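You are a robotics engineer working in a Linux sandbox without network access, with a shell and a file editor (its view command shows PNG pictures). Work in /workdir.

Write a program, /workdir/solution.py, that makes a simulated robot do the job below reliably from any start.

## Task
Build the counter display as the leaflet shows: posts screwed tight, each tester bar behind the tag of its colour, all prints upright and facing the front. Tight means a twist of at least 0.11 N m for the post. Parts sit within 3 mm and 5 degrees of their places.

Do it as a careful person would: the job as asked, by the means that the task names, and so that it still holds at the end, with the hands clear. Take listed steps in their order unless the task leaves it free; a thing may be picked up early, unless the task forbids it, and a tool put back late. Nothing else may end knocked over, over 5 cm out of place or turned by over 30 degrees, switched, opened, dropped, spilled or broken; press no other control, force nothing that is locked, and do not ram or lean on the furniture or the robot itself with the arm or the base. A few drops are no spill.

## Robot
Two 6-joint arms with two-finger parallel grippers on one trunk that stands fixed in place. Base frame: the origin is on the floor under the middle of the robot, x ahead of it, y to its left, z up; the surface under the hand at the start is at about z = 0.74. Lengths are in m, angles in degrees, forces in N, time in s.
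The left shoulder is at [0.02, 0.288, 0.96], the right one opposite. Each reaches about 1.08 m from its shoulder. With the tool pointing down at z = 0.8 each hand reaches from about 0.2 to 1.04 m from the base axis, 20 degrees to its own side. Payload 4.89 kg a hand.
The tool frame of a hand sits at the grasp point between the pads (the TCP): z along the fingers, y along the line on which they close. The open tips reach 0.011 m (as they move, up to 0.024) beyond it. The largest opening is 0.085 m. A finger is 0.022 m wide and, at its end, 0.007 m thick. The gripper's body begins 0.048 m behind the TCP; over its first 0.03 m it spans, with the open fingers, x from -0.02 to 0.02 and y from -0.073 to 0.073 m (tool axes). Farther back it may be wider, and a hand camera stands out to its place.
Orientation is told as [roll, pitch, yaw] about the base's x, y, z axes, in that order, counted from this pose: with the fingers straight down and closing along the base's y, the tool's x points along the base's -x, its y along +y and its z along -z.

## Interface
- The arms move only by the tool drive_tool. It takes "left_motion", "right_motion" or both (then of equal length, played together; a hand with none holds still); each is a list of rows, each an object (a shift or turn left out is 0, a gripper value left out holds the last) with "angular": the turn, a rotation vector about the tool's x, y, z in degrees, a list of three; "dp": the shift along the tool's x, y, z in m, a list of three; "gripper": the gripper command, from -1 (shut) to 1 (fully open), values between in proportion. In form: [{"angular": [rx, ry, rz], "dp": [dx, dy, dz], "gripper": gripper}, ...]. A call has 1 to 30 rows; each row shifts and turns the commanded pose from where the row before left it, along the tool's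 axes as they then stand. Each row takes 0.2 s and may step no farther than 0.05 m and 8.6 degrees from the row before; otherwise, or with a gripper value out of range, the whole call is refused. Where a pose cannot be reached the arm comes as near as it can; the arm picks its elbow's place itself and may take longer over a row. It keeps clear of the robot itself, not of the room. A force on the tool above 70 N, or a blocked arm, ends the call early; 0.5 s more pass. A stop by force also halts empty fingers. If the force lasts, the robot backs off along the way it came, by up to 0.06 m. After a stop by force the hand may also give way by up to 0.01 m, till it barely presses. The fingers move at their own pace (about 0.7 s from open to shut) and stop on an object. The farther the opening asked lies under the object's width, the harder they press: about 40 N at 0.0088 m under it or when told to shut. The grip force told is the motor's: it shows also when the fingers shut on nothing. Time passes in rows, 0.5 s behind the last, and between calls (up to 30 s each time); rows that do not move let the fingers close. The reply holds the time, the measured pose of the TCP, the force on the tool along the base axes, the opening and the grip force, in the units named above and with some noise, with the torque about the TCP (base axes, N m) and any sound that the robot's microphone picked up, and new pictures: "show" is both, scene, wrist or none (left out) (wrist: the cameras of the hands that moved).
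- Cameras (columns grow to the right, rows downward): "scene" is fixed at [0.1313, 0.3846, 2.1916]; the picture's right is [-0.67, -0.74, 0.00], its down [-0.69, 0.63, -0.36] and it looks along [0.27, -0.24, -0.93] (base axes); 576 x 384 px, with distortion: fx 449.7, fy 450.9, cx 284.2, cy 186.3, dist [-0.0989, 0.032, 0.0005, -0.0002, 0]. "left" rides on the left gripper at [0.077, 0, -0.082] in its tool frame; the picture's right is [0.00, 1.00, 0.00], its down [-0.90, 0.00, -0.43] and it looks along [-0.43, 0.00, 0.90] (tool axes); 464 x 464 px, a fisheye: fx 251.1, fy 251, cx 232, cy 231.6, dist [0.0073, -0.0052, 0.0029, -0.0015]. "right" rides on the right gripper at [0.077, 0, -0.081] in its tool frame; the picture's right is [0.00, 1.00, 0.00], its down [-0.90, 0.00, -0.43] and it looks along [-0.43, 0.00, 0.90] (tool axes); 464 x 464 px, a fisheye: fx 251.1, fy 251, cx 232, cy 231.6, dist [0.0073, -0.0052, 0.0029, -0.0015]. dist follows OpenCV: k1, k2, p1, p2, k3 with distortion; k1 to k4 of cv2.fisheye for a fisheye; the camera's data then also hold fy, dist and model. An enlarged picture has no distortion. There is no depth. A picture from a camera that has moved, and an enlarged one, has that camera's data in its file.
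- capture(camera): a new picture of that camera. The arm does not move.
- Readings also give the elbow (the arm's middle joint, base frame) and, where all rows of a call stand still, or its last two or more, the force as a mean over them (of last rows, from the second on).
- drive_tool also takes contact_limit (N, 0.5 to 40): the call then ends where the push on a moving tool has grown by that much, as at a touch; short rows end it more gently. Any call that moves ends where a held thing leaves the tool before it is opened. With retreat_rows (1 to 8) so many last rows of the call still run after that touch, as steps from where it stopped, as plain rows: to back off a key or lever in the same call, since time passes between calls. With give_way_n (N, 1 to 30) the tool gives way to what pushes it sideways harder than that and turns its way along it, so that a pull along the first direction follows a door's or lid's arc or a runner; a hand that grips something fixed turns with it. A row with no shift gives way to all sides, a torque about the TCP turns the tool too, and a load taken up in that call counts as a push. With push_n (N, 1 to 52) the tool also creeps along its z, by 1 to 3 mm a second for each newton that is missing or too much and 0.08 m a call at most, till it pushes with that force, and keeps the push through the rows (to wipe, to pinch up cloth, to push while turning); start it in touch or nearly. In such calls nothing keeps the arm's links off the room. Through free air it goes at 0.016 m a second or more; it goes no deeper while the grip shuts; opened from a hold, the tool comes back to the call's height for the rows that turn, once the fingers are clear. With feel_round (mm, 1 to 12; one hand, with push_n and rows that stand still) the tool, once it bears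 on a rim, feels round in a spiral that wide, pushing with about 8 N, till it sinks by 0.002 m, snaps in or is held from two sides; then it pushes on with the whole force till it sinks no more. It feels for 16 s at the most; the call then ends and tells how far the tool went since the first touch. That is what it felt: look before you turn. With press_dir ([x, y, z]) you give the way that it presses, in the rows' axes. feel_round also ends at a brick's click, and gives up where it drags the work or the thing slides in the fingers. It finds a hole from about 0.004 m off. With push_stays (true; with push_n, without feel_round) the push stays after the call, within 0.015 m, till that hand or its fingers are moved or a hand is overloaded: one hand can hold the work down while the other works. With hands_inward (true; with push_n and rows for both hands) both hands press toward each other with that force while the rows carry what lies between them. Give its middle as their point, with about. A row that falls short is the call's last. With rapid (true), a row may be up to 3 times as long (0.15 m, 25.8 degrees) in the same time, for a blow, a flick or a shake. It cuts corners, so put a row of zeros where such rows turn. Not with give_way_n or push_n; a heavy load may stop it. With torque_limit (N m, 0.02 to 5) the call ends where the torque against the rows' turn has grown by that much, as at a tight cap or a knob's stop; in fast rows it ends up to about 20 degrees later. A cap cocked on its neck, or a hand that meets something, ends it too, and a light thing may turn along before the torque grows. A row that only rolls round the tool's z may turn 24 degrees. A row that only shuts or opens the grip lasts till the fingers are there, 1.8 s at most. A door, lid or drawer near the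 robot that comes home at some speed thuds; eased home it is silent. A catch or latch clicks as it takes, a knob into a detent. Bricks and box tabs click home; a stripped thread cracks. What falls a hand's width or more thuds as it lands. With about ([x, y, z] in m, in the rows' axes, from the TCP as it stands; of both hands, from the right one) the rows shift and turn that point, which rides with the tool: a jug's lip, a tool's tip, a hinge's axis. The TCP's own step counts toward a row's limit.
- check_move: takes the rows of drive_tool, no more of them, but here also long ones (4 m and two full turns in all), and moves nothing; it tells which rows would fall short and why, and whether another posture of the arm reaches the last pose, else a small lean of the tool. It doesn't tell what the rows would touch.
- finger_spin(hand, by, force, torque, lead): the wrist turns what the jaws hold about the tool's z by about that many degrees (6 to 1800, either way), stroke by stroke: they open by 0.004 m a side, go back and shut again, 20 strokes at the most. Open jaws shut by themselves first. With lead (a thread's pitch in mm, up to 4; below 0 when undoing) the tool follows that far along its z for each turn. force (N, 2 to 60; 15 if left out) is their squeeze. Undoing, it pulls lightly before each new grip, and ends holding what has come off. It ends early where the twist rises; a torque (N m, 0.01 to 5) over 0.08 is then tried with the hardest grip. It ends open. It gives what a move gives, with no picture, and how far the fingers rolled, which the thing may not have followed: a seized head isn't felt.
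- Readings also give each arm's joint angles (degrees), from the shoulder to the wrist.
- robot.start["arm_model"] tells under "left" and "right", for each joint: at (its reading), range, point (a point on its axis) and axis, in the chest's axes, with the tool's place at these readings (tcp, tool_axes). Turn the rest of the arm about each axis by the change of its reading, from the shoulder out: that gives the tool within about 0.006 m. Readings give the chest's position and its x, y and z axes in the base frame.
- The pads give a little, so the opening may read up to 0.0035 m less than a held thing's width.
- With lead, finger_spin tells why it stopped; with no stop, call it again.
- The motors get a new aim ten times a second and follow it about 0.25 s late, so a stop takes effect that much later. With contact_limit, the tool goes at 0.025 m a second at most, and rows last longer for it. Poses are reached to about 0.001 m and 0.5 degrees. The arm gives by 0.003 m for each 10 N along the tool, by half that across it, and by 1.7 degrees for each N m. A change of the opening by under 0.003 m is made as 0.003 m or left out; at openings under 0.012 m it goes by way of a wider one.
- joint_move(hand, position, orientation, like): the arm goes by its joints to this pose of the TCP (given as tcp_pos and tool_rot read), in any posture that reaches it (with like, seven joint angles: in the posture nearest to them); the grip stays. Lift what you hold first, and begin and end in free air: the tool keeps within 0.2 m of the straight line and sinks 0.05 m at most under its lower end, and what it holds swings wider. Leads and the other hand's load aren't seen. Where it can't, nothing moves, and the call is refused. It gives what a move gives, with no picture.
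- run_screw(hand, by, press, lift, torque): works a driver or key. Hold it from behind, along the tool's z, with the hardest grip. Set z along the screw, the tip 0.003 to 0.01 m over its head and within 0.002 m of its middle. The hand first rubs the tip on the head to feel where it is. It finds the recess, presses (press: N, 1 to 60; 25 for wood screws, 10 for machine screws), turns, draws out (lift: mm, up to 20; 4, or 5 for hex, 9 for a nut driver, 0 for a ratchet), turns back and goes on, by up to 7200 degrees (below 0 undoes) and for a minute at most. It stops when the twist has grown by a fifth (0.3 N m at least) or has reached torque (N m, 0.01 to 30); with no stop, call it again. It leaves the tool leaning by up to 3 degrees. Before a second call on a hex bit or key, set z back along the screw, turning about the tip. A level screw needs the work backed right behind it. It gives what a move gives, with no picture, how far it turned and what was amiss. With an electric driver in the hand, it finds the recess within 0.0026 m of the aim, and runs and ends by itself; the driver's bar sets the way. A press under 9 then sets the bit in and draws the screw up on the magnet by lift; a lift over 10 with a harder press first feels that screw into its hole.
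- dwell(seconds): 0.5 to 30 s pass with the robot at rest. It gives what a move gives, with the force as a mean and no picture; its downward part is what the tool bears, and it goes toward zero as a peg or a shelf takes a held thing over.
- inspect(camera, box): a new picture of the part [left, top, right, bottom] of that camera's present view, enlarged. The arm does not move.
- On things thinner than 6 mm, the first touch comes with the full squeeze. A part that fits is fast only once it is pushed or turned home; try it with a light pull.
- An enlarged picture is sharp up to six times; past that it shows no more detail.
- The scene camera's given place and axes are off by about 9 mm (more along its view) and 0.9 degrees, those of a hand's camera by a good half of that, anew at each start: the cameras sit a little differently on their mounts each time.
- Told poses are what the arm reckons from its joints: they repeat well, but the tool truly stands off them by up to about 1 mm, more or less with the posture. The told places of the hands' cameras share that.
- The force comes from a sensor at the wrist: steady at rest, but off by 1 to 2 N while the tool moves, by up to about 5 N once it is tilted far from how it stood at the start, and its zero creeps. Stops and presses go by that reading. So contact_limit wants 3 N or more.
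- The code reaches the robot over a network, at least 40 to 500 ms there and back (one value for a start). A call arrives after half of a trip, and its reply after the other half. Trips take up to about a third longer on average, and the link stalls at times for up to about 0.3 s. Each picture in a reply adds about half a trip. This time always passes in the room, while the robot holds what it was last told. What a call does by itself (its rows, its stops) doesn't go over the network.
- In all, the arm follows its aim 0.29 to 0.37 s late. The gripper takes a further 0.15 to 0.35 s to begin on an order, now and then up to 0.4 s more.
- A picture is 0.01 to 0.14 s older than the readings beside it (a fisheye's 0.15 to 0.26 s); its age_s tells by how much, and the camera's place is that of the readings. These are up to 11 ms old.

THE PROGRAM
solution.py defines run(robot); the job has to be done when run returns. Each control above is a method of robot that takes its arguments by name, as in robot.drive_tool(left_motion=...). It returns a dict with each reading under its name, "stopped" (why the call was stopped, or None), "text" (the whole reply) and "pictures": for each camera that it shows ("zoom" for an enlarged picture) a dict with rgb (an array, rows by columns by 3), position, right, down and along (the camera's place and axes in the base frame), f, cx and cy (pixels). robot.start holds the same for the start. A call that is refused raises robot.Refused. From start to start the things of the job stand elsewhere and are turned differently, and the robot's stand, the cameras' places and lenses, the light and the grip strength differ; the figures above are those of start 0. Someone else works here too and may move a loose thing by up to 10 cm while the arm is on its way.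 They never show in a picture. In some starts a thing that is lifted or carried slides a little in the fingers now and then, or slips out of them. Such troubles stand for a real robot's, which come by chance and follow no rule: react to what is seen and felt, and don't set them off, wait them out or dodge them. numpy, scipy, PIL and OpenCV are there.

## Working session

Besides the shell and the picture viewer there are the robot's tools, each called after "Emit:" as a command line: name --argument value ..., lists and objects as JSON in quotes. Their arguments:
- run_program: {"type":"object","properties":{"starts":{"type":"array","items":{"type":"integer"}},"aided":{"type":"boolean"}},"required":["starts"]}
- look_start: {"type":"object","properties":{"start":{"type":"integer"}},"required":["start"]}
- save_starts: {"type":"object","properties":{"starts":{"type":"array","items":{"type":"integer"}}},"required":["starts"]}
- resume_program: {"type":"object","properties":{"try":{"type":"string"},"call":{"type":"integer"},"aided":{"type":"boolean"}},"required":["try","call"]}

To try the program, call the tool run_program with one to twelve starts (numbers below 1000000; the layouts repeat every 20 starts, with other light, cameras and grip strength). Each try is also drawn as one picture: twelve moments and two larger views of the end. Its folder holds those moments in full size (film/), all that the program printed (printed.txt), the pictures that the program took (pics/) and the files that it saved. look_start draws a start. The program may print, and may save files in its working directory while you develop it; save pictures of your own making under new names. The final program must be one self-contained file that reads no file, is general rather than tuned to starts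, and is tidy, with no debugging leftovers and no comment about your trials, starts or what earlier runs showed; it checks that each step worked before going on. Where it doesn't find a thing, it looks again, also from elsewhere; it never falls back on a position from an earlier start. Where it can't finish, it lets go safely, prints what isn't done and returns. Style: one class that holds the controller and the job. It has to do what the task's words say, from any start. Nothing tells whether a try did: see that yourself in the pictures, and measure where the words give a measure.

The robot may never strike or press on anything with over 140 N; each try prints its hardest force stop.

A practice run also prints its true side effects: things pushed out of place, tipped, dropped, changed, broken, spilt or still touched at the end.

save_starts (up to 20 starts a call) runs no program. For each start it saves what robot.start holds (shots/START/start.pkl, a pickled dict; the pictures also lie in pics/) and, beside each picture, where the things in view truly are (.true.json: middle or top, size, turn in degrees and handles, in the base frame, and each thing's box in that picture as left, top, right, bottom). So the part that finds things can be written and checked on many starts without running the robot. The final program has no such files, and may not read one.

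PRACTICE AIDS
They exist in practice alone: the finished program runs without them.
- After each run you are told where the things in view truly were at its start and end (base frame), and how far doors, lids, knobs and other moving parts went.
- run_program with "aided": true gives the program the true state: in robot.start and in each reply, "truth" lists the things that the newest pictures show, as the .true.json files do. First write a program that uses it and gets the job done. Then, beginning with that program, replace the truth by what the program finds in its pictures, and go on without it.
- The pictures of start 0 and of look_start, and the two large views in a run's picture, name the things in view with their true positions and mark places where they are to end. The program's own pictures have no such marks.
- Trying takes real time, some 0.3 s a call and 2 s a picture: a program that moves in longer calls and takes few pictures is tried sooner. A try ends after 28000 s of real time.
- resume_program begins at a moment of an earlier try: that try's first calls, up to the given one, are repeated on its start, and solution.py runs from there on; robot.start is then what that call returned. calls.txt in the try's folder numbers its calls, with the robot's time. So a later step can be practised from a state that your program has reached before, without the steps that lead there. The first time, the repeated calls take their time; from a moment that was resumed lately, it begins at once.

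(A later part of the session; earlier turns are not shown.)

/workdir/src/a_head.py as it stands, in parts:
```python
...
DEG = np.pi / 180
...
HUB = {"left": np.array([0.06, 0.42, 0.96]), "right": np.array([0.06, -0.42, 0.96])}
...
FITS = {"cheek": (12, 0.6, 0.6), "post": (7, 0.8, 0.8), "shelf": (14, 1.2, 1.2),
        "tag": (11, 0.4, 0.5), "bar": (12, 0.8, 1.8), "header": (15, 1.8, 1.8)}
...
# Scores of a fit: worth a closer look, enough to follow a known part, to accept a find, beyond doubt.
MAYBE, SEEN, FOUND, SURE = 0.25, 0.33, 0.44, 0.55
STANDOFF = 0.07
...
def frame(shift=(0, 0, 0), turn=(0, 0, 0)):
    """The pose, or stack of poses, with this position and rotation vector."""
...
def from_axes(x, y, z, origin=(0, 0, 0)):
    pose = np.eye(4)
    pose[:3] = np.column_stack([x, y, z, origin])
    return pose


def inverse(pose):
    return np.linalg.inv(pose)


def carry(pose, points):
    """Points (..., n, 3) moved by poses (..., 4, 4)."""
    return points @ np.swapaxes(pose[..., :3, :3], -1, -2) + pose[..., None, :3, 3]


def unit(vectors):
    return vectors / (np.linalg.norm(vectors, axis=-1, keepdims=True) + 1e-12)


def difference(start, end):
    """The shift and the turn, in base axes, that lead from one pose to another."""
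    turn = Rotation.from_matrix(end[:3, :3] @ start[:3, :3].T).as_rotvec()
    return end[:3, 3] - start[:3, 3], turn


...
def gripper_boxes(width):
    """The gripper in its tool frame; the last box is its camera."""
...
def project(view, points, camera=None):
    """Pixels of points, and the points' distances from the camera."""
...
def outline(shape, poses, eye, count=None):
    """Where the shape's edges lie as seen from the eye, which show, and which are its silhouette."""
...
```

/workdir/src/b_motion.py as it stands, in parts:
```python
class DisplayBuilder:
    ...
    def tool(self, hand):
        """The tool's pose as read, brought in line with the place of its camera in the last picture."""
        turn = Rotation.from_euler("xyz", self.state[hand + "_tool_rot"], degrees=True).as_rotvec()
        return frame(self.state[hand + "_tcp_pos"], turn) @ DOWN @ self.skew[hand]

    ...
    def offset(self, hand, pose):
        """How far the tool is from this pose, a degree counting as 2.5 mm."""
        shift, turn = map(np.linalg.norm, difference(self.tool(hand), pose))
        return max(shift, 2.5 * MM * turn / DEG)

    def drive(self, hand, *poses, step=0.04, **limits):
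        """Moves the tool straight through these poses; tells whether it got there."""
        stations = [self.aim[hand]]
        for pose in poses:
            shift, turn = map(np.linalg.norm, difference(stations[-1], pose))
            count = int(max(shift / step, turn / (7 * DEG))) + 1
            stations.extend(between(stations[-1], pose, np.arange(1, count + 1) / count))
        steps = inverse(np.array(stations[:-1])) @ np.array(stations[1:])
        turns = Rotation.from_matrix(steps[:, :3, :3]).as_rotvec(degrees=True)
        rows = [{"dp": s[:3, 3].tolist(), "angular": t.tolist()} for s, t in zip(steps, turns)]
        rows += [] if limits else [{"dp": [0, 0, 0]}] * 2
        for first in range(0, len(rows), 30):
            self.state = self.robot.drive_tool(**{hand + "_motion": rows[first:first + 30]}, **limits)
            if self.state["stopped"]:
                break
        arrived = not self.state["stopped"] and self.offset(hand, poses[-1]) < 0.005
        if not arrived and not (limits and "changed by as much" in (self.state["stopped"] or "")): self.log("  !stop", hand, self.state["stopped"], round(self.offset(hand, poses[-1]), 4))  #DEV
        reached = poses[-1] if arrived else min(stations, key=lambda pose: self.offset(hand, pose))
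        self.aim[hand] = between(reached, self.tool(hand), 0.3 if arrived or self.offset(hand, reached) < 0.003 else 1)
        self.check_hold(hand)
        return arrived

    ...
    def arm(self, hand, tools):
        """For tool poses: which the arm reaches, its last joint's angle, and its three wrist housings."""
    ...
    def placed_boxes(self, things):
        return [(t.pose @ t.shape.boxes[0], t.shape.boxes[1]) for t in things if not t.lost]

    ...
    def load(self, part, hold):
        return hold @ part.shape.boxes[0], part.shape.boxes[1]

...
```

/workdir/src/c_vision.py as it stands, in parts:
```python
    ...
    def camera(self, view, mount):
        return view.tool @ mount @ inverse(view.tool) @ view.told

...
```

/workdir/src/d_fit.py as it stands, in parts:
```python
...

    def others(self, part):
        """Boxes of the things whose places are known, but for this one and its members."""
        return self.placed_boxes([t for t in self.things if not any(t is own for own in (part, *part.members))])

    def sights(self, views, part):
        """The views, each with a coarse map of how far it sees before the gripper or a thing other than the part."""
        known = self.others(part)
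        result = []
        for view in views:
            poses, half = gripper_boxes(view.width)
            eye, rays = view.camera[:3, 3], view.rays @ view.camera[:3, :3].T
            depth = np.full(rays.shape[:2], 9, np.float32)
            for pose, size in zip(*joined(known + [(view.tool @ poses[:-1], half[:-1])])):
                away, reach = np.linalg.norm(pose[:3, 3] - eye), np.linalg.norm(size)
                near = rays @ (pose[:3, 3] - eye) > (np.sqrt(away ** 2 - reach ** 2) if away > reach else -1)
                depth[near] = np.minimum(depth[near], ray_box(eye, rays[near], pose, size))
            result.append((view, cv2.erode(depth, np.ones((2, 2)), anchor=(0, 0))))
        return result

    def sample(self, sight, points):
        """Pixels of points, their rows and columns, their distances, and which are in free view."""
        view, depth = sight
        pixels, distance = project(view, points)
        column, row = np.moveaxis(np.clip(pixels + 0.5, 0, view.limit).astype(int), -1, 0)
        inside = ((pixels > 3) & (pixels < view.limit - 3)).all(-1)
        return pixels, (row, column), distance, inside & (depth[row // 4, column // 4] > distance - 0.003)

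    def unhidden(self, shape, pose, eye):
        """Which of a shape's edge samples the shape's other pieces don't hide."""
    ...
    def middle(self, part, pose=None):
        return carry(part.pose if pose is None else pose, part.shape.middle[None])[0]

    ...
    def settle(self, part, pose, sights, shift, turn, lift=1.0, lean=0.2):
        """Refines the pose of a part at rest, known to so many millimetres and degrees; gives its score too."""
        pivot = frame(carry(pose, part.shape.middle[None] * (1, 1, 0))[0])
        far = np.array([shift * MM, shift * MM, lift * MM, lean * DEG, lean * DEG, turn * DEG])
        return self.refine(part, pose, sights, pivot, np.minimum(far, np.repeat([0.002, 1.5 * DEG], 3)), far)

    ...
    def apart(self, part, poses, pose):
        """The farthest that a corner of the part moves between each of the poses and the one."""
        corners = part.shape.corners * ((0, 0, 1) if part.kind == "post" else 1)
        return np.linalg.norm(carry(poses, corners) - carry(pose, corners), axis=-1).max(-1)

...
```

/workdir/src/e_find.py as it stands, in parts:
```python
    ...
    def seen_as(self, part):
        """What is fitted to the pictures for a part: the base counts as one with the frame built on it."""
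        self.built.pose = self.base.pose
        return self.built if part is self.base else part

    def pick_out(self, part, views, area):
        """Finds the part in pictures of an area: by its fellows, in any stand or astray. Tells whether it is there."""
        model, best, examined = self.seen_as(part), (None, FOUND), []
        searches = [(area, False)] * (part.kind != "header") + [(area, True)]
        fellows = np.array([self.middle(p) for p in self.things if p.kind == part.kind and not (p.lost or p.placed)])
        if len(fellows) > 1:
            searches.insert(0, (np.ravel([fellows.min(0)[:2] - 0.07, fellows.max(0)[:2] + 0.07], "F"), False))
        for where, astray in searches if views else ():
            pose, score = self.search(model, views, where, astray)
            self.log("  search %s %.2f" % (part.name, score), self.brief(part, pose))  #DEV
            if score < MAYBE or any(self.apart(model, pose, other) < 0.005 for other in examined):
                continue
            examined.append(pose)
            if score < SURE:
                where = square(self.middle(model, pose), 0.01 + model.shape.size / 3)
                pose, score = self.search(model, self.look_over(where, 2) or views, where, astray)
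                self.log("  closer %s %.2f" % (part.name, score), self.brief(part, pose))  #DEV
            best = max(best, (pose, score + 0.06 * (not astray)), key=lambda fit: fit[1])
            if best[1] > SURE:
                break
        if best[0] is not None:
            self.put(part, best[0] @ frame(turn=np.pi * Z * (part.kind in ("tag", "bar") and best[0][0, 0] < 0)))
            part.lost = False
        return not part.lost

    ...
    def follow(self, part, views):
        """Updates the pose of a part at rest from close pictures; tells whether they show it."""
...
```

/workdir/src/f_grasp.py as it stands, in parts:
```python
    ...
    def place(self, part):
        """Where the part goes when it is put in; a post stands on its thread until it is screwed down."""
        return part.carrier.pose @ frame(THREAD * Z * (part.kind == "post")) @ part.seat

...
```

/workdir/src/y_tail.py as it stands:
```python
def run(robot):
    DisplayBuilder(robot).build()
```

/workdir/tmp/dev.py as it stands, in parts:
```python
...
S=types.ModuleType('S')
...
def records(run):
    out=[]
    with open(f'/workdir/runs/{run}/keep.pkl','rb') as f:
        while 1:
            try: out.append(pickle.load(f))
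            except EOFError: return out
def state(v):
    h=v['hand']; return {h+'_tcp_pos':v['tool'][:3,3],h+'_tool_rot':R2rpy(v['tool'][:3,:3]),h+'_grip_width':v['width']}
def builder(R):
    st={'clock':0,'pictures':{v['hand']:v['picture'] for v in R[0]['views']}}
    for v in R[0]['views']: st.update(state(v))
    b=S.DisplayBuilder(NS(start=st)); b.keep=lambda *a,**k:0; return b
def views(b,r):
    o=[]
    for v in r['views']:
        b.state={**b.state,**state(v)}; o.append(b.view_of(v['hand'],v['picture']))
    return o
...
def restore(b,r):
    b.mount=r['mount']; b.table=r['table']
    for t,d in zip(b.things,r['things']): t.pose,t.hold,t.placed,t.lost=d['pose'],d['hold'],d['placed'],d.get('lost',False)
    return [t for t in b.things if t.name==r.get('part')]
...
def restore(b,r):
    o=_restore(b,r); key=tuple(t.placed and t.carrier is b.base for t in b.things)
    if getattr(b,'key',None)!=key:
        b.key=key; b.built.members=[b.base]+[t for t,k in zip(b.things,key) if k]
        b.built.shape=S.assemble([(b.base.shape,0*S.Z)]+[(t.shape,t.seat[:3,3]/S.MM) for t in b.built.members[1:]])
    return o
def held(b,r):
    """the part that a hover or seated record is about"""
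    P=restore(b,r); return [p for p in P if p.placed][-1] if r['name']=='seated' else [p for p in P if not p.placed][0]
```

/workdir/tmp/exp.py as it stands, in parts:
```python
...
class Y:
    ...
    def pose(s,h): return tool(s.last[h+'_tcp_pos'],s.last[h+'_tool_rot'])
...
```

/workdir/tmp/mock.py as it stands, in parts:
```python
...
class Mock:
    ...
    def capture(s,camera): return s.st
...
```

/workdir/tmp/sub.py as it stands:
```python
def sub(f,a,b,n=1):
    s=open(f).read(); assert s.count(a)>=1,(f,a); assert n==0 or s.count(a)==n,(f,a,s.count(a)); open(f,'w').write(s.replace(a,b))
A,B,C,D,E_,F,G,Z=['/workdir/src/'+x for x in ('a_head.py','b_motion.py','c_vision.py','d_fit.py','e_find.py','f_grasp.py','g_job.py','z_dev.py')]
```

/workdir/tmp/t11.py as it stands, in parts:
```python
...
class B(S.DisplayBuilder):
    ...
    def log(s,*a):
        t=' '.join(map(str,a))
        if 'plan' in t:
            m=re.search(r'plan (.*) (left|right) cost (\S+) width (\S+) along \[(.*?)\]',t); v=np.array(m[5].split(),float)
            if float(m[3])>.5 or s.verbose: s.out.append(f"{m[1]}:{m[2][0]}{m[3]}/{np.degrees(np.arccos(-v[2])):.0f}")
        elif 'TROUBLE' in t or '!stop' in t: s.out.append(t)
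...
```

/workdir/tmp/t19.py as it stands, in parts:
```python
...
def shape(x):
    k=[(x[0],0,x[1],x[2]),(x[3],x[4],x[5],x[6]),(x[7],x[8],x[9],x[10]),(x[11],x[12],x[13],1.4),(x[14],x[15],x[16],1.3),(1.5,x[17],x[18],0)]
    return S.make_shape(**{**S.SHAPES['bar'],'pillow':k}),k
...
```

View /workdir/tmp/a.png

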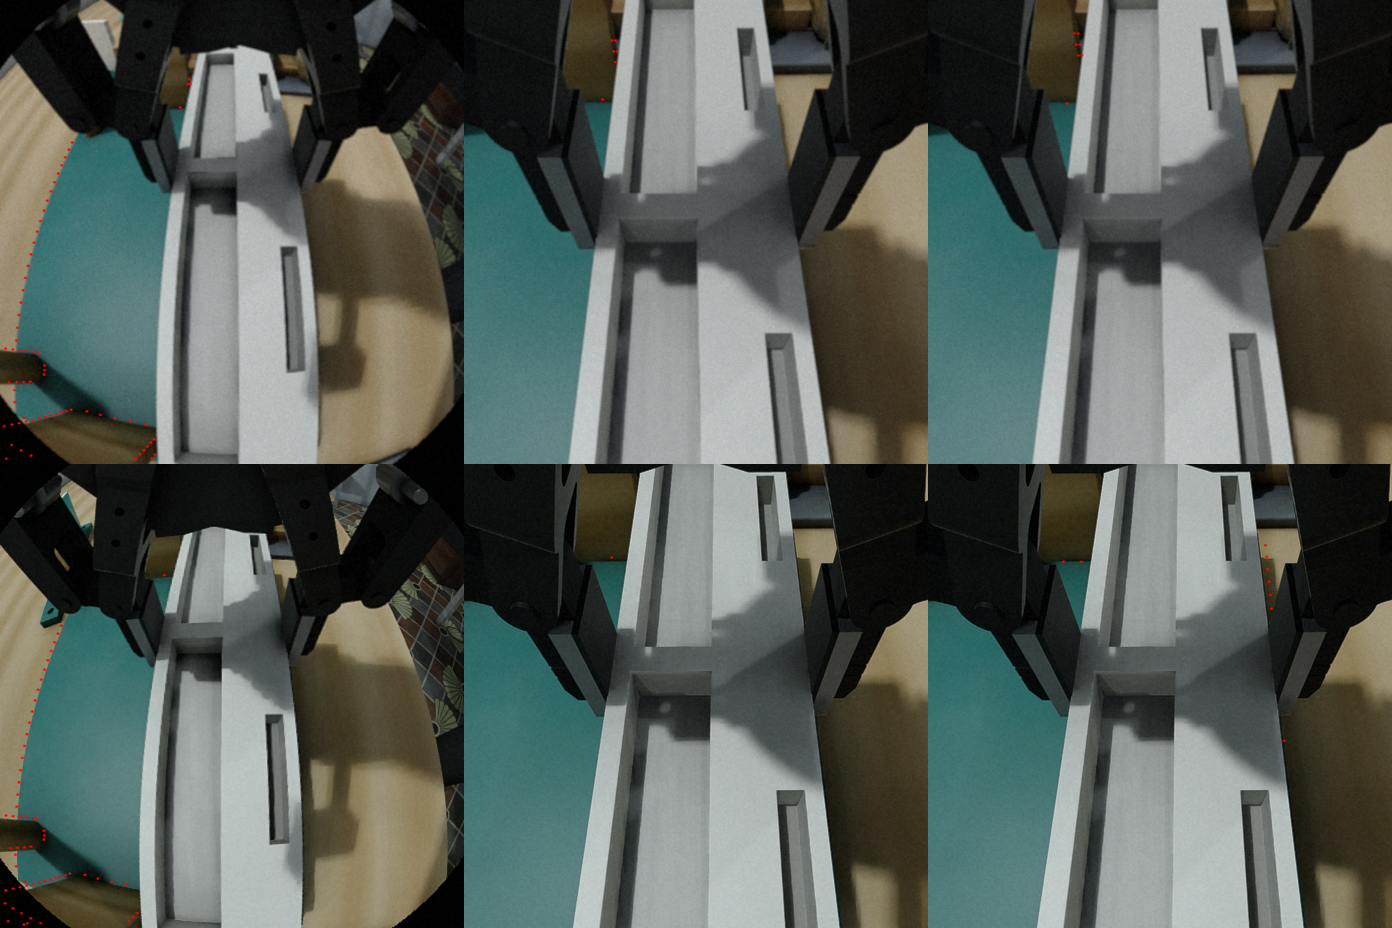

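```bash
cd /workdir/tmp; cat > e6.py <<'EOF'
from sub import *
sub(D,"""            depth = np.full(rays.shape[:2], 9, np.float32)
""","""            depth = np.float32(9 * (view.rays[..., 2] > np.cos(61 * DEG)))
""")
EOF
python e6.py; cat > t23.py <<'EOF'
from dev import *
import copy
R=records('023_start71'); b=builder(R); b.log=lambda *a:0; seen=set()
v=R[0]['views'][0]['picture']['rgb'].astype(float).mean(2); print([round(float(v[int(232-r*.707),int(232-r*.707)])) for r in range(240,320,8)])
for r in R:
    if r['name']!='hover': continue
    p=held(b,r); k=[t is p for t in b.things].index(True)
    if k in seen or k in (8,10,12,14): continue
    seen.add(k); V=views(b,r); m=b.seen_as(p.carrier); p0=p.pose.copy(); out=[]
    for off in [(0,0,0),(0,0,40),(-30,0,0),(-45,0,0),(-60,0,0),(-60,0,40),(-80,0,60),(-100,0,60),(0,'in',0)]:
        if off[1]=='in': off=(0,-40*np.sign(p.seat[1,3]),0)
        T=S.frame(np.array(off)*1e-3); v=copy.copy(V[0]); v.tool=T@v.tool; v.camera=T@v.camera; p.pose=T@p0
        s=b.sights([v],m)[0]; eye=v.camera[:3,3]; P,al,_,sh,_=S.outline(m.shape,m.pose,eye); px,_,d,free=b.sample(s,P)
        keep=sh&free&b.unhidden(m.shape,m.pose,eye); P=P[keep]; run=S.unit(S.project(v,P+1e-3*al[keep])[0]-px[keep]); n=run[:,::-1]*(1,-1)
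        piv=S.frame(b.place(p)[:3,3]); sc=np.array([1e-3]*3+[S.DEG]*3)
        J=np.stack([((S.project(v,S.carry(piv@S.frame((e*sc)[:3]*.1,(e*sc)[3:]*.1)@S.inverse(piv),P))[0]-px[keep])*n).sum(1)*10 for e in np.eye(6)],1)
        C=np.linalg.inv(J.T@J/4+np.diag(1/np.array([3,3,1,.2,.2,1.5])**2)); sd=np.sqrt(np.diag(C))
        out.append('%s:%d|%.1f,%.1f,%.2f'%(','.join('%d'%o for o in off),keep.sum(),sd[0],sd[1],sd[5]))
    print(p.name,*out)
EOF
python t23.py
```

```text
[30, 16, 61, 46, 48, 64, 0, 0, 0, 3]
cheek 0,0,0:81|0.5,0.4,0.17 0,0,40:120|0.5,0.4,0.17 -30,0,0:110|0.4,0.4,0.14 -45,0,0:113|0.4,0.4,0.15 -60,0,0:111|0.4,0.4,0.16 -60,0,40:156|0.5,0.4,0.15 -80,0,60:152|0.6,0.5,0.17 -100,0,60:149|0.6,0.5,0.18 0,-40,0:145|0.3,0.3,0.13
cheek 0,0,0:82|0.5,0.4,0.16 0,0,40:124|0.5,0.4,0.15 -30,0,0:109|0.3,0.4,0.13 -45,0,0:107|0.4,0.4,0.14 -60,0,0:110|0.4,0.4,0.14 -60,0,40:207|0.5,0.4,0.13 -80,0,60:239|0.5,0.4,0.14 -100,0,60:235|0.6,0.5,0.15 0,40,0:139|0.4,0.3,0.11
post 0,0,0:174|0.2,0.3,0.12 0,0,40:198|0.3,0.3,0.11 -30,0,0:196|0.2,0.3,0.11 -45,0,0:203|0.2,0.3,0.12 -60,0,0:192|0.3,0.3,0.12 -60,0,40:227|0.3,0.3,0.11 -80,0,60:289|0.3,0.2,0.11 -100,0,60:339|0.3,0.3,0.10 0,-40,0:205|0.2,0.3,0.10
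post 0,0,0:362|0.2,0.2,0.07 0,0,40:383|0.3,0.2,0.08 -30,0,0:387|0.2,0.2,0.07 -45,0,0:386|0.2,0.2,0.07 -60,0,0:381|0.3,0.2,0.08 -60,0,40:401|0.3,0.2,0.09 -80,0,60:392|0.4,0.3,0.11 -100,0,60:385|0.4,0.3,0.11 0,40,0:377|0.2,0.2,0.06
shelf 0,0,0:57|0.5,0.8,0.28 0,0,40:118|0.4,0.4,0.16 -30,0,0:77|0.6,0.5,0.23 -45,0,0:93|0.4,0.4,0.18 -60,0,0:99|0.4,0.4,0.18 -60,0,40:147|0.4,0.4,0.18 -80,0,60:176|0.4,0.4,0.19 -100,0,60:186|0.3,0.3,0.15 0,0,0:57|0.5,0.8,0.28
shelf 0,0,0:153|0.3,0.2,0.10 0,0,40:152|0.3,0.2,0.12 -30,0,0:158|0.3,0.2,0.11 -45,0,0:120|0.3,0.4,0.17 -60,0,0:128|0.3,0.4,0.17 -60,0,40:124|0.4,0.4,0.21 -80,0,60:150|0.4,0.4,0.20 -100,0,60:166|0.4,0.4,0.19 0,0,0:153|0.3,0.2,0.10
mint tag 0,0,0:101|0.3,0.3,0.15 0,0,40:130|0.2,0.3,0.14 -30,0,0:135|0.3,0.3,0.14 -45,0,0:148|0.3,0.3,0.15 -60,0,0:158|0.3,0.3,0.16 -60,0,40:193|0.3,0.3,0.14 -80,0,60:210|0.3,0.3,0.15 -100,0,60:207|0.4,0.3,0.16 0,-40,0:104|0.3,0.3,0.16
charcoal tag 0,0,0:100|0.3,0.3,0.15 0,0,40:129|0.2,0.3,0.14 -30,0,0:134|0.3,0.3,0.14 -45,0,0:148|0.3,0.3,0.15 -60,0,0:161|0.3,0.3,0.16 -60,0,40:190|0.3,0.3,0.14 -80,0,60:210|0.3,0.3,0.15 -100,0,60:207|0.4,0.3,0.16 0,-40,0:102|0.3,0.3,0.16
mint bar 0,0,0:70|0.3,0.4,0.16 0,0,40:46|0.5,0.4,0.52 -30,0,0:80|0.3,0.4,0.16 -45,0,0:91|0.3,0.3,0.16 -60,0,0:120|0.3,0.3,0.14 -60,0,40:99|0.3,0.4,0.23 -80,0,60:126|0.3,0.4,0.22 -100,0,60:140|0.4,0.4,0.22 0,-40,0:71|0.2,0.4,0.21
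charcoal bar 0,0,0:69|0.3,0.4,0.16 0,0,40:45|0.5,0.4,0.50 -30,0,0:73|0.3,0.4,0.18 -45,0,0:90|0.3,0.3,0.16 -60,0,0:106|0.3,0.3,0.16 -60,0,40:92|0.3,0.4,0.27 -80,0,60:124|0.3,0.4,0.23 -100,0,60:134|0.4,0.4,0.22 0,-40,0:70|0.2,0.4,0.20
header 0,0,0:318|0.3,0.3,0.10 0,0,40:348|0.3,0.4,0.10 -30,0,0:304|0.3,0.3,0.11 -45,0,0:294|0.3,0.3,0.11 -60,0,0:292|0.3,0.3,0.12 -60,0,40:300|0.3,0.3,0.13 -80,0,60:336|0.3,0.3,0.13 -100,0,60:369|0.3,0.3,0.13 0,0,0:318|0.3,0.3,0.10
```

```bash
cd /workdir/tmp; cat > t24.py <<'EOF'
from dev import *
import collections
def cocked(b,p):
    depth=S.FITS[p.kind][0]*S.MM; half=p.shape.corners.max(0); long=np.eye(3)[half[:2].argmax()]; out=[S.frame(depth*S.Z)]
    for s in (1,-1):
        piv=S.frame(s*long*half); out.append(piv@S.frame(turn=s*np.cross(S.Z,long)*depth/(2*long@half))@S.inverse(piv))
    return [p.pose@o for o in out]
D=collections.defaultdict(list)
for run in sys.argv[1:]:
    R=records(run); b=builder(R); b.log=lambda *a:0
    for r in R:
        if r['name']!='seated' or r['part']=='post': continue
        p=held(b,r); V=views(b,r); b.follow(p.carrier,V); s=b.sights(V,p)
        sc=[b.settle(p,q,s,1,1,1.5,1.5)[1] for q in [p.pose]+cocked(b,p)]
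        D[p.kind].append('%d%+d%s'%(100*sc[0],100*(max(sc[1:])-sc[0]),'(%s:%d)'%(run[-2:],np.argmax(sc[1:])) if max(sc[1:])>sc[0]-.03 else ''))
for k,v in D.items(): print(k,*v)
EOF
(python t24.py 023_start73 023_start74 023_start62 023_start65 > o1.txt &  python t24.py 023_start71 023_start69 023_start75 > o2.txt; wait); cat o1.txt o2.txt
```

```text
cheek 57+0(73:1) 63-6 60-3 63-6 64-1(62:2) 58-3 60-2(65:1) 57-6
shelf 69+0(73:2) 79+0(73:0) 71+0(74:2) 79+0(74:0) 66+0(62:1) 66+0(62:2) 70+0(65:2) 68+0(65:1)
tag 77+2(62:2) 79+0(62:2) 64-2(62:2) 78+1(62:2) 79+0(65:2) 75+0(65:2) 61+2(65:2) 79+1(65:2)
bar 66+0(62:2) 71-1(62:1) 59-4 72-2(62:2) 72-3 59-2(65:2) 72-2(65:2) 58-3 72-5
header 62-4 67+0(65:2)
cheek 63+0(71:1) 62-6 62-2(69:1) 63+1(69:2) 62-3 65-4
shelf 69+0(71:2) 72+0(71:2) 70+0(69:1) 73+0(69:2) 69+1(75:1) 70+0(75:2)
tag 78+0(71:2) 78-1(71:2) 54+3(71:2) 77-4 77+0(69:2) 77-2(69:2) 58+0(69:1) 79+0(69:2) 74-1(75:2) 50-2(75:2) 32-2(75:2) 20+0(75:2)
bar 59-2(71:1) 63-1(71:2) 54-2(71:2) 59+1(71:1) 73-3 70+1(69:1) 63-4 71-5
header 51-2(71:1) 67-4
```

```bash
cd /workdir/tmp; cat > t25.py <<'EOF'
from dev import *
import json
for run in ('023_start74','023_start75'):
    R=records(run); b=builder(R); r=R[-1]; restore(b,r); print(run,r['name'],r['clock'],r.get('area'))
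    fs=sorted(glob.glob(f'../runs/{run}/pics/*.json'))[-4:]
    for f in fs:
        j=json.load(open(f)); 
        if 'position' not in j: continue
        h='left'; first=b.first_view[h]
        print(f[-16:],np.round(j['position'],3),np.round(j['along'],2))
    for v in r['views']: print(v['hand'],v['tool'][:3,3],v['tool'][:3,2],np.degrees(b.arm(v['hand'],v['tool'][None])[1]))
EOF
python t25.py; tail -4 ../runs/023_start74/calls.txt; tail -5 ../runs/023_start74/log.txt | cut -c1-100;  tail -4 ../runs/023_start75/calls.txt; ls ../runs/023_start75/film
```

```text
023_start74 over 1308.4 [ 0.75  0.97 -0.07  0.29]
cs/353_left.json [0.8 0.1 1.1] [ 0.18 -0.26 -0.95]
cs/355_left.json [ 0.66 -0.04  1.  ] [ 0.79  0.36 -0.5 ]
cs/357_left.json [0.62 0.07 1.  ] [ 0.75  0.37 -0.55]
cs/359_zoom.json [0.86 0.06 1.1 ] [ 0.    0.43 -0.9 ]
left [0.81 0.04 1.01] [ 0.19  0.18 -0.96] [69.01]
left [ 0.77 -0.01  0.97] [ 0.45  0.45 -0.77] [-29.09]
left [0.71 0.13 0.97] [ 0.64  0.   -0.77] [-73.02]
left [0.86 0.13 1.02] [-0.  0. -1.] [-100.46]
023_start75 over 1526.3 [0.48 0.54 0.18 0.24]
cs/426_zoom.json [0.41 0.15 0.95] [ 0.66  0.08 -0.74]
cs/429_left.json [0.5  0.37 1.12] [ 0.38 -0.22 -0.9 ]
cs/431_left.json [0.52 0.13 1.05] [ 0.22  0.75 -0.62]
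cs/433_left.json [0.63 0.29 1.1 ] [-0.23  0.43 -0.87]
left [0.51 0.16 0.9 ] [ 0. -0. -1.] [75.32]
left [0.5  0.14 0.89] [ 0.33  0.33 -0.88] [1.64]
316 1304.4 s capture
317 1308.4 s drive_tool
318 1308.7 s inspect
319 1345.2 s drive_tool
1257  search shelf 0.19 [538.9 340.9 758.] [1.4 3.6 92.3]
1257  search shelf 0.24 [529.9 344.3 752.4] [-127.1 126.2 -0.1]
1308  search shelf 0.13 [837.2 250.4 758.6] [-2.9 4.4 172.6]
1308  search shelf 0.21 [942.4 293.3 778.] [98.2 -64.1 82.6]
1308  TROUBLE the shelf is nowhere to be seen
387 1547.1 s drive_tool
388 1547.3 s capture
389 1550.3 s drive_tool
390 1555.2 s drive_tool
00_0s.png
01_42s.png
02_66s.png
03_136s.png
04_227s.png
05_338s.png
06_446s.png
07_556s.png
08_741s.png
09_1021s.png
10_1278s.png
11_1555s.png
```

```bash
cd /workdir; awk '$2>995 && $2<1012' runs/023_start74/calls.txt; cat > solution.py <<'EOF'
def run(robot):
    s = robot.start
    for k in s:
        if any(w in k for w in ("tcp_pos", "tool_rot", "joint", "elbow", "_force", "stopped")) and "finger" not in k: print(k, s[k])
    robot.capture(camera="scene")
EOF
```

```text
251 995.2 s drive_tool
252 995.5 s capture
253 1000.5 s drive_tool
254 1000.7 s capture
255 1006.4 s drive_tool
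256 1006.6 s capture
257 1009.4 s drive_tool
258 1010.5 s drive_tool
```

Emit:
resume_program --try "023_start75" --call 389

```text
start 75: the program ran to its end; ended at 1551 s after 1 calls; force stops 1, the hardest at 70 N; side effects: none; picture: runs/024_start75/film.png
truly, at the start (base frame, m): stepped cheek middle [0.538, 0.231, 0.801], turned -96.0 degrees; stepped cheek middle [0.533, 0.184, 0.801], turned -96.0 degrees; display shelf middle [0.572, 0.424, 0.757], turned 0.0 degrees; tester soap bar middle [0.499, -0.275, 0.78], turned -90.0 degrees; scent tag middle [0.611, -0.376, 0.763], turned -90.0 degrees; tester soap bar middle [0.611, -0.275, 0.78], turned -90.0 degrees; scent tag middle [0.499, -0.376, 0.763], turned -90.0 degrees; display shelf middle [0.559, 0.29, 0.757], turned -11.0 degrees; tester soap bar middle [0.555, -0.275, 0.78], turned -90.0 degrees; scent tag middle [0.443, -0.376, 0.763], turned -90.0 degrees; tester soap bar middle [0.443, -0.275, 0.78], turned -90.0 degrees; scent tag middle [0.555, -0.376, 0.763], turned -90.0 degrees; header sign middle [0.734, -0.372, 0.792], turned 117.0 degrees; post middle [0.458, -0.443, 0.851], turned 90.0 degrees; post middle [0.538, -0.443, 0.851], turned 90.0 degrees; display base middle [0.593, -0.02, 0.756], turned -90.0 degrees
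truly, at the end (base frame, m): stepped cheek middle [0.57, -0.156, 0.797], turned -90.0 degrees; stepped cheek middle [0.571, 0.116, 0.797], turned -90.0 degrees; display shelf middle [0.607, -0.021, 0.843], turned -90.0 degrees; tester soap bar middle [0.495, -0.278, 0.78], turned -89.0 degrees; scent tag middle [0.513, 0.042, 0.794], turned -91.0 degrees; tester soap bar middle [0.607, -0.276, 0.78], turned -89.0 degrees; scent tag middle [0.514, -0.086, 0.794], turned -90.0 degrees; display shelf middle [0.534, -0.021, 0.783], turned -90.0 degrees; tester soap bar middle [0.551, -0.277, 0.78], turned -89.0 degrees; scent tag middle [0.589, 0.041, 0.855], turned -95.0 degrees; tester soap bar middle [0.44, -0.278, 0.78], turned -89.0 degrees; scent tag middle [0.553, -0.377, 0.763], turned -89.0 degrees; header sign middle [0.732, -0.371, 0.792], turned 118.0 degrees; post middle [0.674, -0.13, 0.861], turned 93.0 degrees; post middle [0.675, 0.09, 0.861], turned 69.0 degrees; shelf board middle [0.546, 0.299, 0.75], turned -96.0 degrees
stopped stopped in row 11 (left hand): the arm was blocked; the commanded pose is now the measured one
left_tcp_pos [0.5233, 0.4001, 1.0243]
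left_tool_rot [-9.0, 6.1, 65.2]
left_force [0.2, -0.2, 0.0]
left_joint angles [-20.3, -7.2, 0.0, 115.5, 110.5, 79.3, 45.6]
left_elbow [0.0129, 0.395, 1.3821]
right_tcp_pos [0.3787, -0.451, 1.0991]
right_tool_rot [0.0, -0.1, -0.1]
right_force [1.0, 1.4, 0.0]
right_joint angles [-30.2, -28.3, 0.0, 117.3, 89.0, 90.0, -30.1]
right_elbow [-0.111, -0.3121, 1.3338]
left joints allow a turn about the tool's z of [220.0, -130.0]
stopped in row 11 (left hand) the arm was blocked; the commanded pose is now the measured one
```

```bash
cd /workdir/tmp; cat > t26.py <<'EOF'
from dev import *
from scipy.spatial.transform import Rotation as Ro
R=records('023_start75'); b=builder(R); b.wall=.6
T=S.frame([0.5233, 0.4001, 1.0243],Ro.from_euler('xyz',[-9,6.1,65.2],degrees=True).as_rotvec())@S.DOWN
g,roll,h=b.arm('left',T[None]); np.set_printoptions(precision=3); print(g,np.degrees(roll),h,T)
EOF
python t26.py; ls ../runs/024_start75/pics
```

```text
[ True] [-45.765] [[[0.5   0.439 1.262]
  [0.406 0.405 1.258]
  [0.36  0.53  1.258]]] [[-0.417 -0.904  0.098  0.523]
 [-0.903  0.399 -0.161  0.4  ]
 [ 0.106 -0.156 -0.982  1.024]
 [ 0.     0.     0.     1.   ]]
436_scene.json
436_scene.png
```

```bash
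cd /workdir; python -c "
import cv2,glob
a=cv2.imread(sorted(glob.glob('runs/024_start75/pics/*scene.png'))[-1]); b=cv2.imread(sorted(glob.glob('runs/024_start75/film/*.png'))[-1]); print(a.shape,b.shape)
a=cv2.resize(a,None,fx=1.3,fy=1.3); b=cv2.resize(b,(b.shape[1]*a.shape[0]//b.shape[0],a.shape[0]))
cv2.imwrite('tmp/a.png',cv2.hconcat([a,b]))"
```

```text
(384, 576, 3) (400, 640, 3)
```

View /workdir/tmp/a.png

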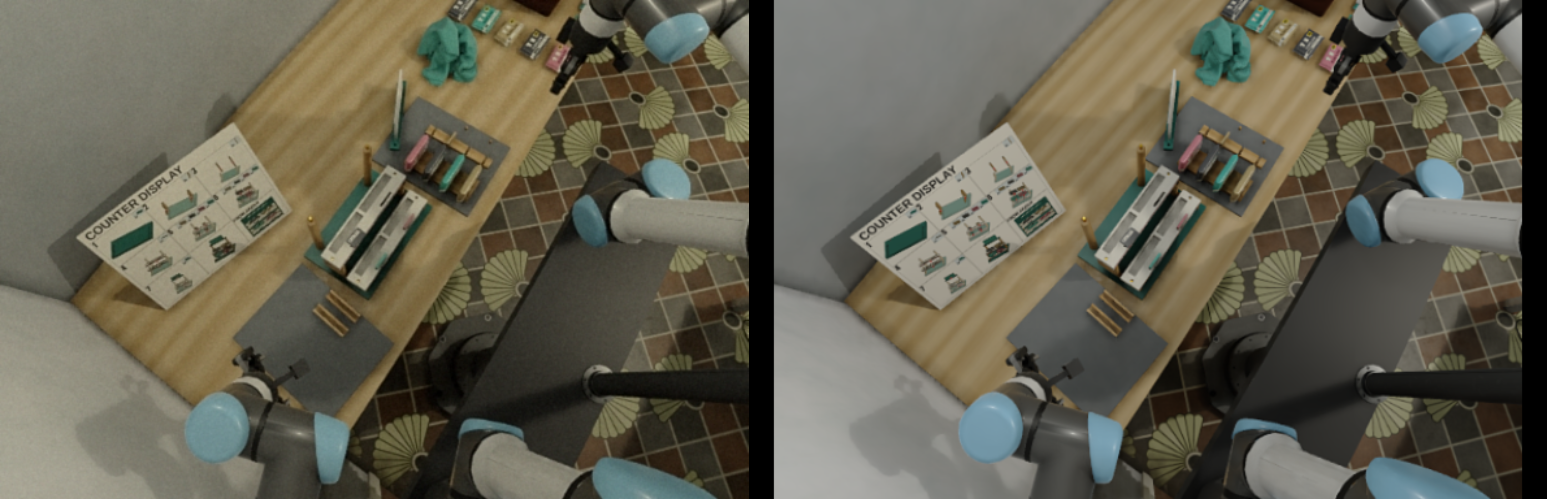

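```bash
cd /workdir/tmp; cat >> t26.py <<'EOF'
import json
j=json.load(open('../runs/024_start75/pics/436_scene.json')); C=S.from_axes(*(j[k] for k in ('right','down','along','position')))
K=np.array([[j['f'],0,j['cx']],[0,j['fy'],j['cy']],[0,0,1]]); d=np.array(j['dist'])
def ground(u,z):
    r=C[:3,:3]@np.append(cv2.undistortPoints(np.array([[u]],float)/1.3,K,d)[0,0],1); return C[:3,3]+r*(z-C[2,3])/r[2]
print([ground(u,.74) for u in ((73,300),(150,365),(190,400))])
im=cv2.resize(cv2.imread('../runs/024_start75/pics/436_scene.png'),None,fx=3,fy=3,interpolation=cv2.INTER_CUBIC)
for p in [*h[0],T[:3,3],[0.0129, 0.395, 1.3821],S.HUB['left']]:
    u=cv2.projectPoints(S.carry(S.inverse(C),np.array([p])),np.zeros(3),np.zeros(3),K,d)[0][0,0]*3; cv2.circle(im,tuple(map(int,u)),6,(0,0,255),-1); print(u)
cv2.imwrite('a.png',im[700:,100:1500])
EOF
python t26.py | tail -7; python - <<'EOF'
import pickle
s=pickle.load(open('/workdir/shots/0/start.pkl','rb')); print(s['arm_model']['left'])
EOF
```

```text
[array([1.154, 0.6  , 0.74 ]), array([0.859, 0.598, 0.74 ]), array([0.717, 0.601, 0.74 ])]
[539.097 955.891]
[ 707.7   1004.587]
[ 638.377 1256.67 ]
[635.389 874.219]
[1479.504 1619.362]
[1092.724 1227.897]
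{'at': [16.94, 9.29, 0.0, 95.57, 104.86, 89.98, 16.94], 'range': [[-170.0, 170.0], [-95.0, 112.0], [0.0, 0.0], [2.0, 164.0], [-66.0, 273.0], [-170.0, 170.0], [-175.0, 175.0]], 'point': [[0.06, 0.42, 0.0], [0.0198, 0.288, 0.0], [0.0198, 0.288, 0.0], [0.1236, 0.3933, 0.4194], [0.4861, 0.2829, 0.3189], [0.449, 0.1614, 0.3189], [0.5447, 0.1322, 0.2189]], 'axis': [[0.0, 0.0, -1.0], [0.2914, 0.9566, 0.0], [0.0, 0.0, 0.0], [0.2914, 0.9566, 0.0], [-0.2914, -0.9566, 0.0], [0.9566, -0.2914, 0.0001], [0.0, 0.0003, 1.0]], 'slides': [False, False, False, False, False, False, False], 'tcp': [0.5447, 0.1322, 0.0769], 'tool_axes': [[-1.0, 0.0, 0.0], [0.0, 1.0, -0.0003], [0.0, -0.0003, -1.0]]}
```

View /workdir/tmp/a.png

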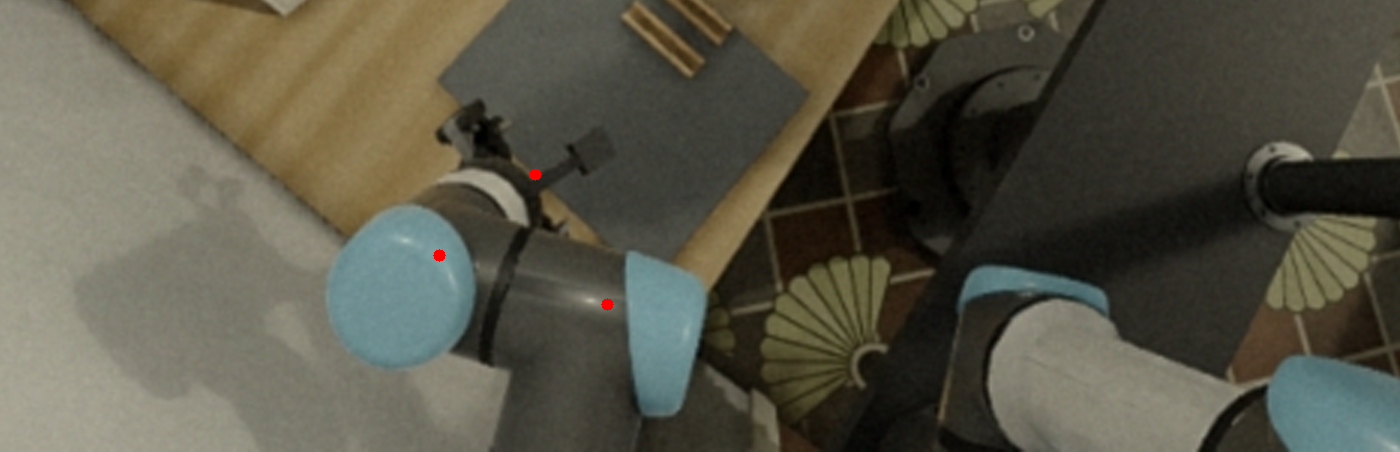

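Emit:
resume_program --try "023_start74" --call 257

```text
start 74: the program ran to its end; ended at 1010 s after 1 calls; force stops 0; side effects: none; picture: runs/025_start74/film.png
truly, at the start (base frame, m): stepped cheek middle [0.608, 0.377, 0.801], turned -90.0 degrees; stepped cheek middle [0.608, 0.33, 0.801], turned -90.0 degrees; display shelf middle [0.639, 0.57, 0.757], turned 10.0 degrees; tester soap bar middle [0.549, -0.125, 0.78], turned -90.0 degrees; scent tag middle [0.661, -0.226, 0.763], turned -90.0 degrees; tester soap bar middle [0.661, -0.125, 0.78], turned -90.0 degrees; scent tag middle [0.549, -0.226, 0.763], turned -90.0 degrees; display shelf middle [0.608, 0.451, 0.757], turned 0.0 degrees; tester soap bar middle [0.605, -0.125, 0.78], turned -90.0 degrees; scent tag middle [0.493, -0.226, 0.763], turned -90.0 degrees; tester soap bar middle [0.493, -0.125, 0.78], turned -90.0 degrees; scent tag middle [0.605, -0.226, 0.763], turned -90.0 degrees; header sign middle [0.792, -0.188, 0.792], turned -55.0 degrees; post middle [0.508, -0.293, 0.851], turned 90.0 degrees; post middle [0.588, -0.293, 0.851], turned 90.0 degrees; goods board middle [0.608, -0.185, 0.751], turned -90.0 degrees
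truly, at the end (base frame, m): stepped cheek middle [0.618, -0.009, 0.797], turned -90.0 degrees; stepped cheek middle [0.616, 0.263, 0.803], turned -90.0 degrees; display shelf middle [0.639, 0.57, 0.757], turned 10.0 degrees; tester soap bar middle [0.549, -0.125, 0.78], turned -90.0 degrees; scent tag middle [0.661, -0.226, 0.763], turned -90.0 degrees; tester soap bar middle [0.661, -0.125, 0.78], turned -90.0 degrees; scent tag middle [0.549, -0.226, 0.763], turned -90.0 degrees; display shelf middle [0.579, 0.128, 0.789], turned -89.0 degrees; tester soap bar middle [0.605, -0.125, 0.78], turned -90.0 degrees; scent tag middle [0.493, -0.226, 0.763], turned -90.0 degrees; tester soap bar middle [0.493, -0.125, 0.78], turned -90.0 degrees; scent tag middle [0.605, -0.226, 0.763], turned -90.0 degrees; header sign middle [0.792, -0.188, 0.792], turned -55.0 degrees; post middle [0.723, 0.019, 0.861], turned 94.0 degrees; post middle [0.723, 0.239, 0.861], turned 122.0 degrees; shelf board middle [0.608, 0.445, 0.75], turned -90.0 degrees
stopped stopped in row 10 (left hand): the arm was blocked; the commanded pose is now the measured one
left_tcp_pos [0.4964, 0.5731, 1.0101]
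left_tool_rot [3.6, 15.2, 101.6]
left_force [0.4, 1.4, 1.8]
left_joint angles [-42.3, 0.1, 0.0, 108.1, 97.2, 78.9, 57.7]
left_elbow [0.0648, 0.4149, 1.3849]
right_tcp_pos [0.3797, -0.4503, 1.1002]
right_tool_rot [0.1, 0.0, -0.2]
right_force [-0.3, -0.3, 0.2]
right_joint angles [-30.2, -28.1, 0.0, 117.0, 88.9, 89.9, -30.0]
right_elbow [-0.11, -0.3128, 1.3348]
left joints allow a turn about the tool's z of [230.0, -110.0]
stopped in row 10 (left hand) the arm was blocked; the commanded pose is now the measured one
```

```bash
cd /workdir/tmp; python - <<'EOF'
from dev import *
from scipy.spatial.transform import Rotation as Ro
R=records('023_start74'); b=builder(R); b.wall=.75
T=S.frame([0.4964, 0.5731, 1.0101],Ro.from_euler('xyz',[3.6, 15.2, 101.6],degrees=True).as_rotvec())@S.DOWN
g,roll,h=b.arm('left',T[None]); np.set_printoptions(precision=3); print(g,np.degrees(roll),h)
EOF
grep -n "wall" ../src/*.py
```

```text
[ True] [-57.8] [[[0.499 0.638 1.243]
  [0.426 0.572 1.262]
  [0.336 0.671 1.262]]]
../src/a_head.py:102:# Spaces round the base that the hands keep out of: the wall, the leaflet and the shop's stock.
../src/b_motion.py:26:        self.wall = 0.6
../src/b_motion.py:107:                & (outer[:, 1] + 0.062 < self.wall))
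../src/collect.py:6:        self.wall = b[1] + 0.62
../src/e_find.py:73:        self.wall = origin[1, 3] + KEEP_OUT[0][2] * MM
```

```bash
cd /workdir/tmp; cat > e7.py <<'EOF'
from sub import *
sub(B,"(outer[:, 1] + 0.062 < self.wall))","(outer[:, 1] + np.abs(lateral) @ (0.06, 0.055, 0) + 0.01 < self.wall))")
sub(B,'''self.log("  !stop", hand, self.state["stopped"], round(self.offset(hand, poses[-1]), 4))''','''self.log("  !stop", hand, (self.state["stopped"] or "")[:60], *[v.round(3) for v in difference(self.tool(hand), poses[-1])], self.state[hand + "_tcp_pos"], self.state[hand + "_tool_rot"])''')
# in-row prior
sub(E_,'''        fellows = np.array([self.middle(p) for p in self.things if p.kind == part.kind and not (p.lost or p.placed)])
        if len(fellows) > 1:
            searches.insert(0, (np.ravel([fellows.min(0)[:2] - 0.07, fellows.max(0)[:2] + 0.07], "F"), False))
''','''        fellows = np.array([p.pose for p in self.things if p.kind == part.kind and not (p.lost or p.placed)])
        if len(fellows) > 1:
            spots = fellows[:, :2, 3]
            searches.insert(0, (np.ravel([spots.min(0) - 0.07, spots.max(0) + 0.07], "F"), False))

        def likely(pose, astray):
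            """What a pose gains for standing upright, and more so in one row with the fellows."""
            steps = inverse(fellows) @ pose if len(fellows) else np.zeros((0, 4, 4))
            in_row = (np.abs(steps[:, 0, 0]) > np.cos(5 * DEG)) & (np.abs(steps[:, 1:3, 3]).max(1) < 0.007)
            return 0 if astray else 0.3 if in_row.sum() > 1 else 0.06

''')
sub(E_,'''            if score < MAYBE or any(self.apart(model, pose, other) < 0.005 for other in examined):
                continue
            examined.append(pose)
            if score < SURE:
''','''            if score < MAYBE or any(np.linalg.norm(self.middle(model, pose) - spot) < 0.004 for spot in examined):
                continue
            examined.append(self.middle(model, pose))
            if score + likely(pose, astray) < SURE:
''')
sub(E_,'''            best = max(best, (pose, score + 0.06 * (not astray)), key=lambda fit: fit[1])
''','''            if score > MAYBE and score + likely(pose, astray) > best[1]:
                best = pose, score + likely(pose, astray)
''')
sub(A,"MAYBE, SEEN, FOUND, SURE = 0.25, 0.33, 0.44, 0.55","MAYBE, SEEN, FOUND, SURE = 0.23, 0.33, 0.44, 0.55")
# held part as an occluder that rides with the view's tool
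sub(D,'''        known = self.others(part)
        result = []
        for view in views:
            poses, half = gripper_boxes(view.width)
''','''        result = []
        for view in views:
            held, (poses, half) = self.held[view.hand], gripper_boxes(view.width)
            known = self.others(part, held) + ([self.load(held, view.tool @ held.hold)] if held and held is not part else [])
''')
sub(D,'''    def others(self, part):
        """Boxes of the things whose places are known, but for this one and its members."""
        return self.placed_boxes([t for t in self.things if not any(t is own for own in (part, *part.members))])
''','''    def others(self, part, *ignored):
        """Boxes of the things whose places are known, but for this one, its members and those named."""
        return self.placed_boxes([t for t in self.things if not any(t is own for own in (part, *part.members, *ignored))])
''')
EOF
python e7.py; (python t11.py 0 1 2 3 4 5 6 7 8 9 > o1.txt 2>&1 & python t11.py 10 11 12 13 14 15 16 17 18 19 > o2.txt 2>&1; wait); cat o1.txt o2.txt | cut -c1-200
```

```text
0 [0.59 0.03] 195 2087 10 shelf:l0.6/0
1 [0.54 0.13] 193 2097 10
2 [ 0.69 -0.02] 193 2045 7 mint bar:r0.6/0 rose bar:r0.6/0 header:r0.7/14
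3 [ 0.59 -0.02] 192 2012 7 mint bar:r0.6/0 rose bar:r0.6/0
4 [ 0.59 -0.02] 193 2019 7 mint tag:r0.8/0 mint bar:r0.6/0 rose bar:r0.6/0
5 [ 0.74 -0.02] 193 2073 6 shelf:l0.9/0 mint bar:r0.6/0 rose bar:r0.6/0 header:r1.6/30
6 [0.6  0.09] 193 2066 8
7 [ 0.59 -0.02] 192 2007 9 mint bar:r0.6/0 rose bar:r0.6/0
8 [0.69 0.08] 204 2263 6 post:r0.6/14 header:r10.6/90 HANDOVER
9 [ 0.59 -0.02] 194 2045 7 shelf:l0.9/0 mint bar:r0.6/0 rose bar:r0.6/0
10 [0.59 0.03] 192 2018 7
11 [0.64 0.03] 197 2165 6 rose bar:r0.6/0 header:r0.7/0
12 [ 0.74 -0.02] 195 2107 8 shelf:l0.9/0 mint bar:r0.6/0 rose bar:r0.6/0 header:r1.7/30
13 [ 0.69 -0.02] 193 2061 6 shelf:l1.5/0 mint tag:r0.6/0 mint bar:r0.6/0 rose bar:r0.6/0 header:r1.6/0
14 [0.64 0.13] 195 2149 9 post:r0.7/14 header:l0.6/14
15 [ 0.59 -0.02] 194 2049 8 shelf:l0.9/0 mint bar:r0.6/0 rose bar:r0.6/0
16 [0.64 0.08] 195 2149 7 shelf:l1.5/14
17 [0.69 0.13] 197 2171 10 post:l1.1/14 header:r1.2/30
18 [0.64 0.08] 192 2064 8 header:l1.4/14
19 [0.64 0.03] 193 2087 7
```

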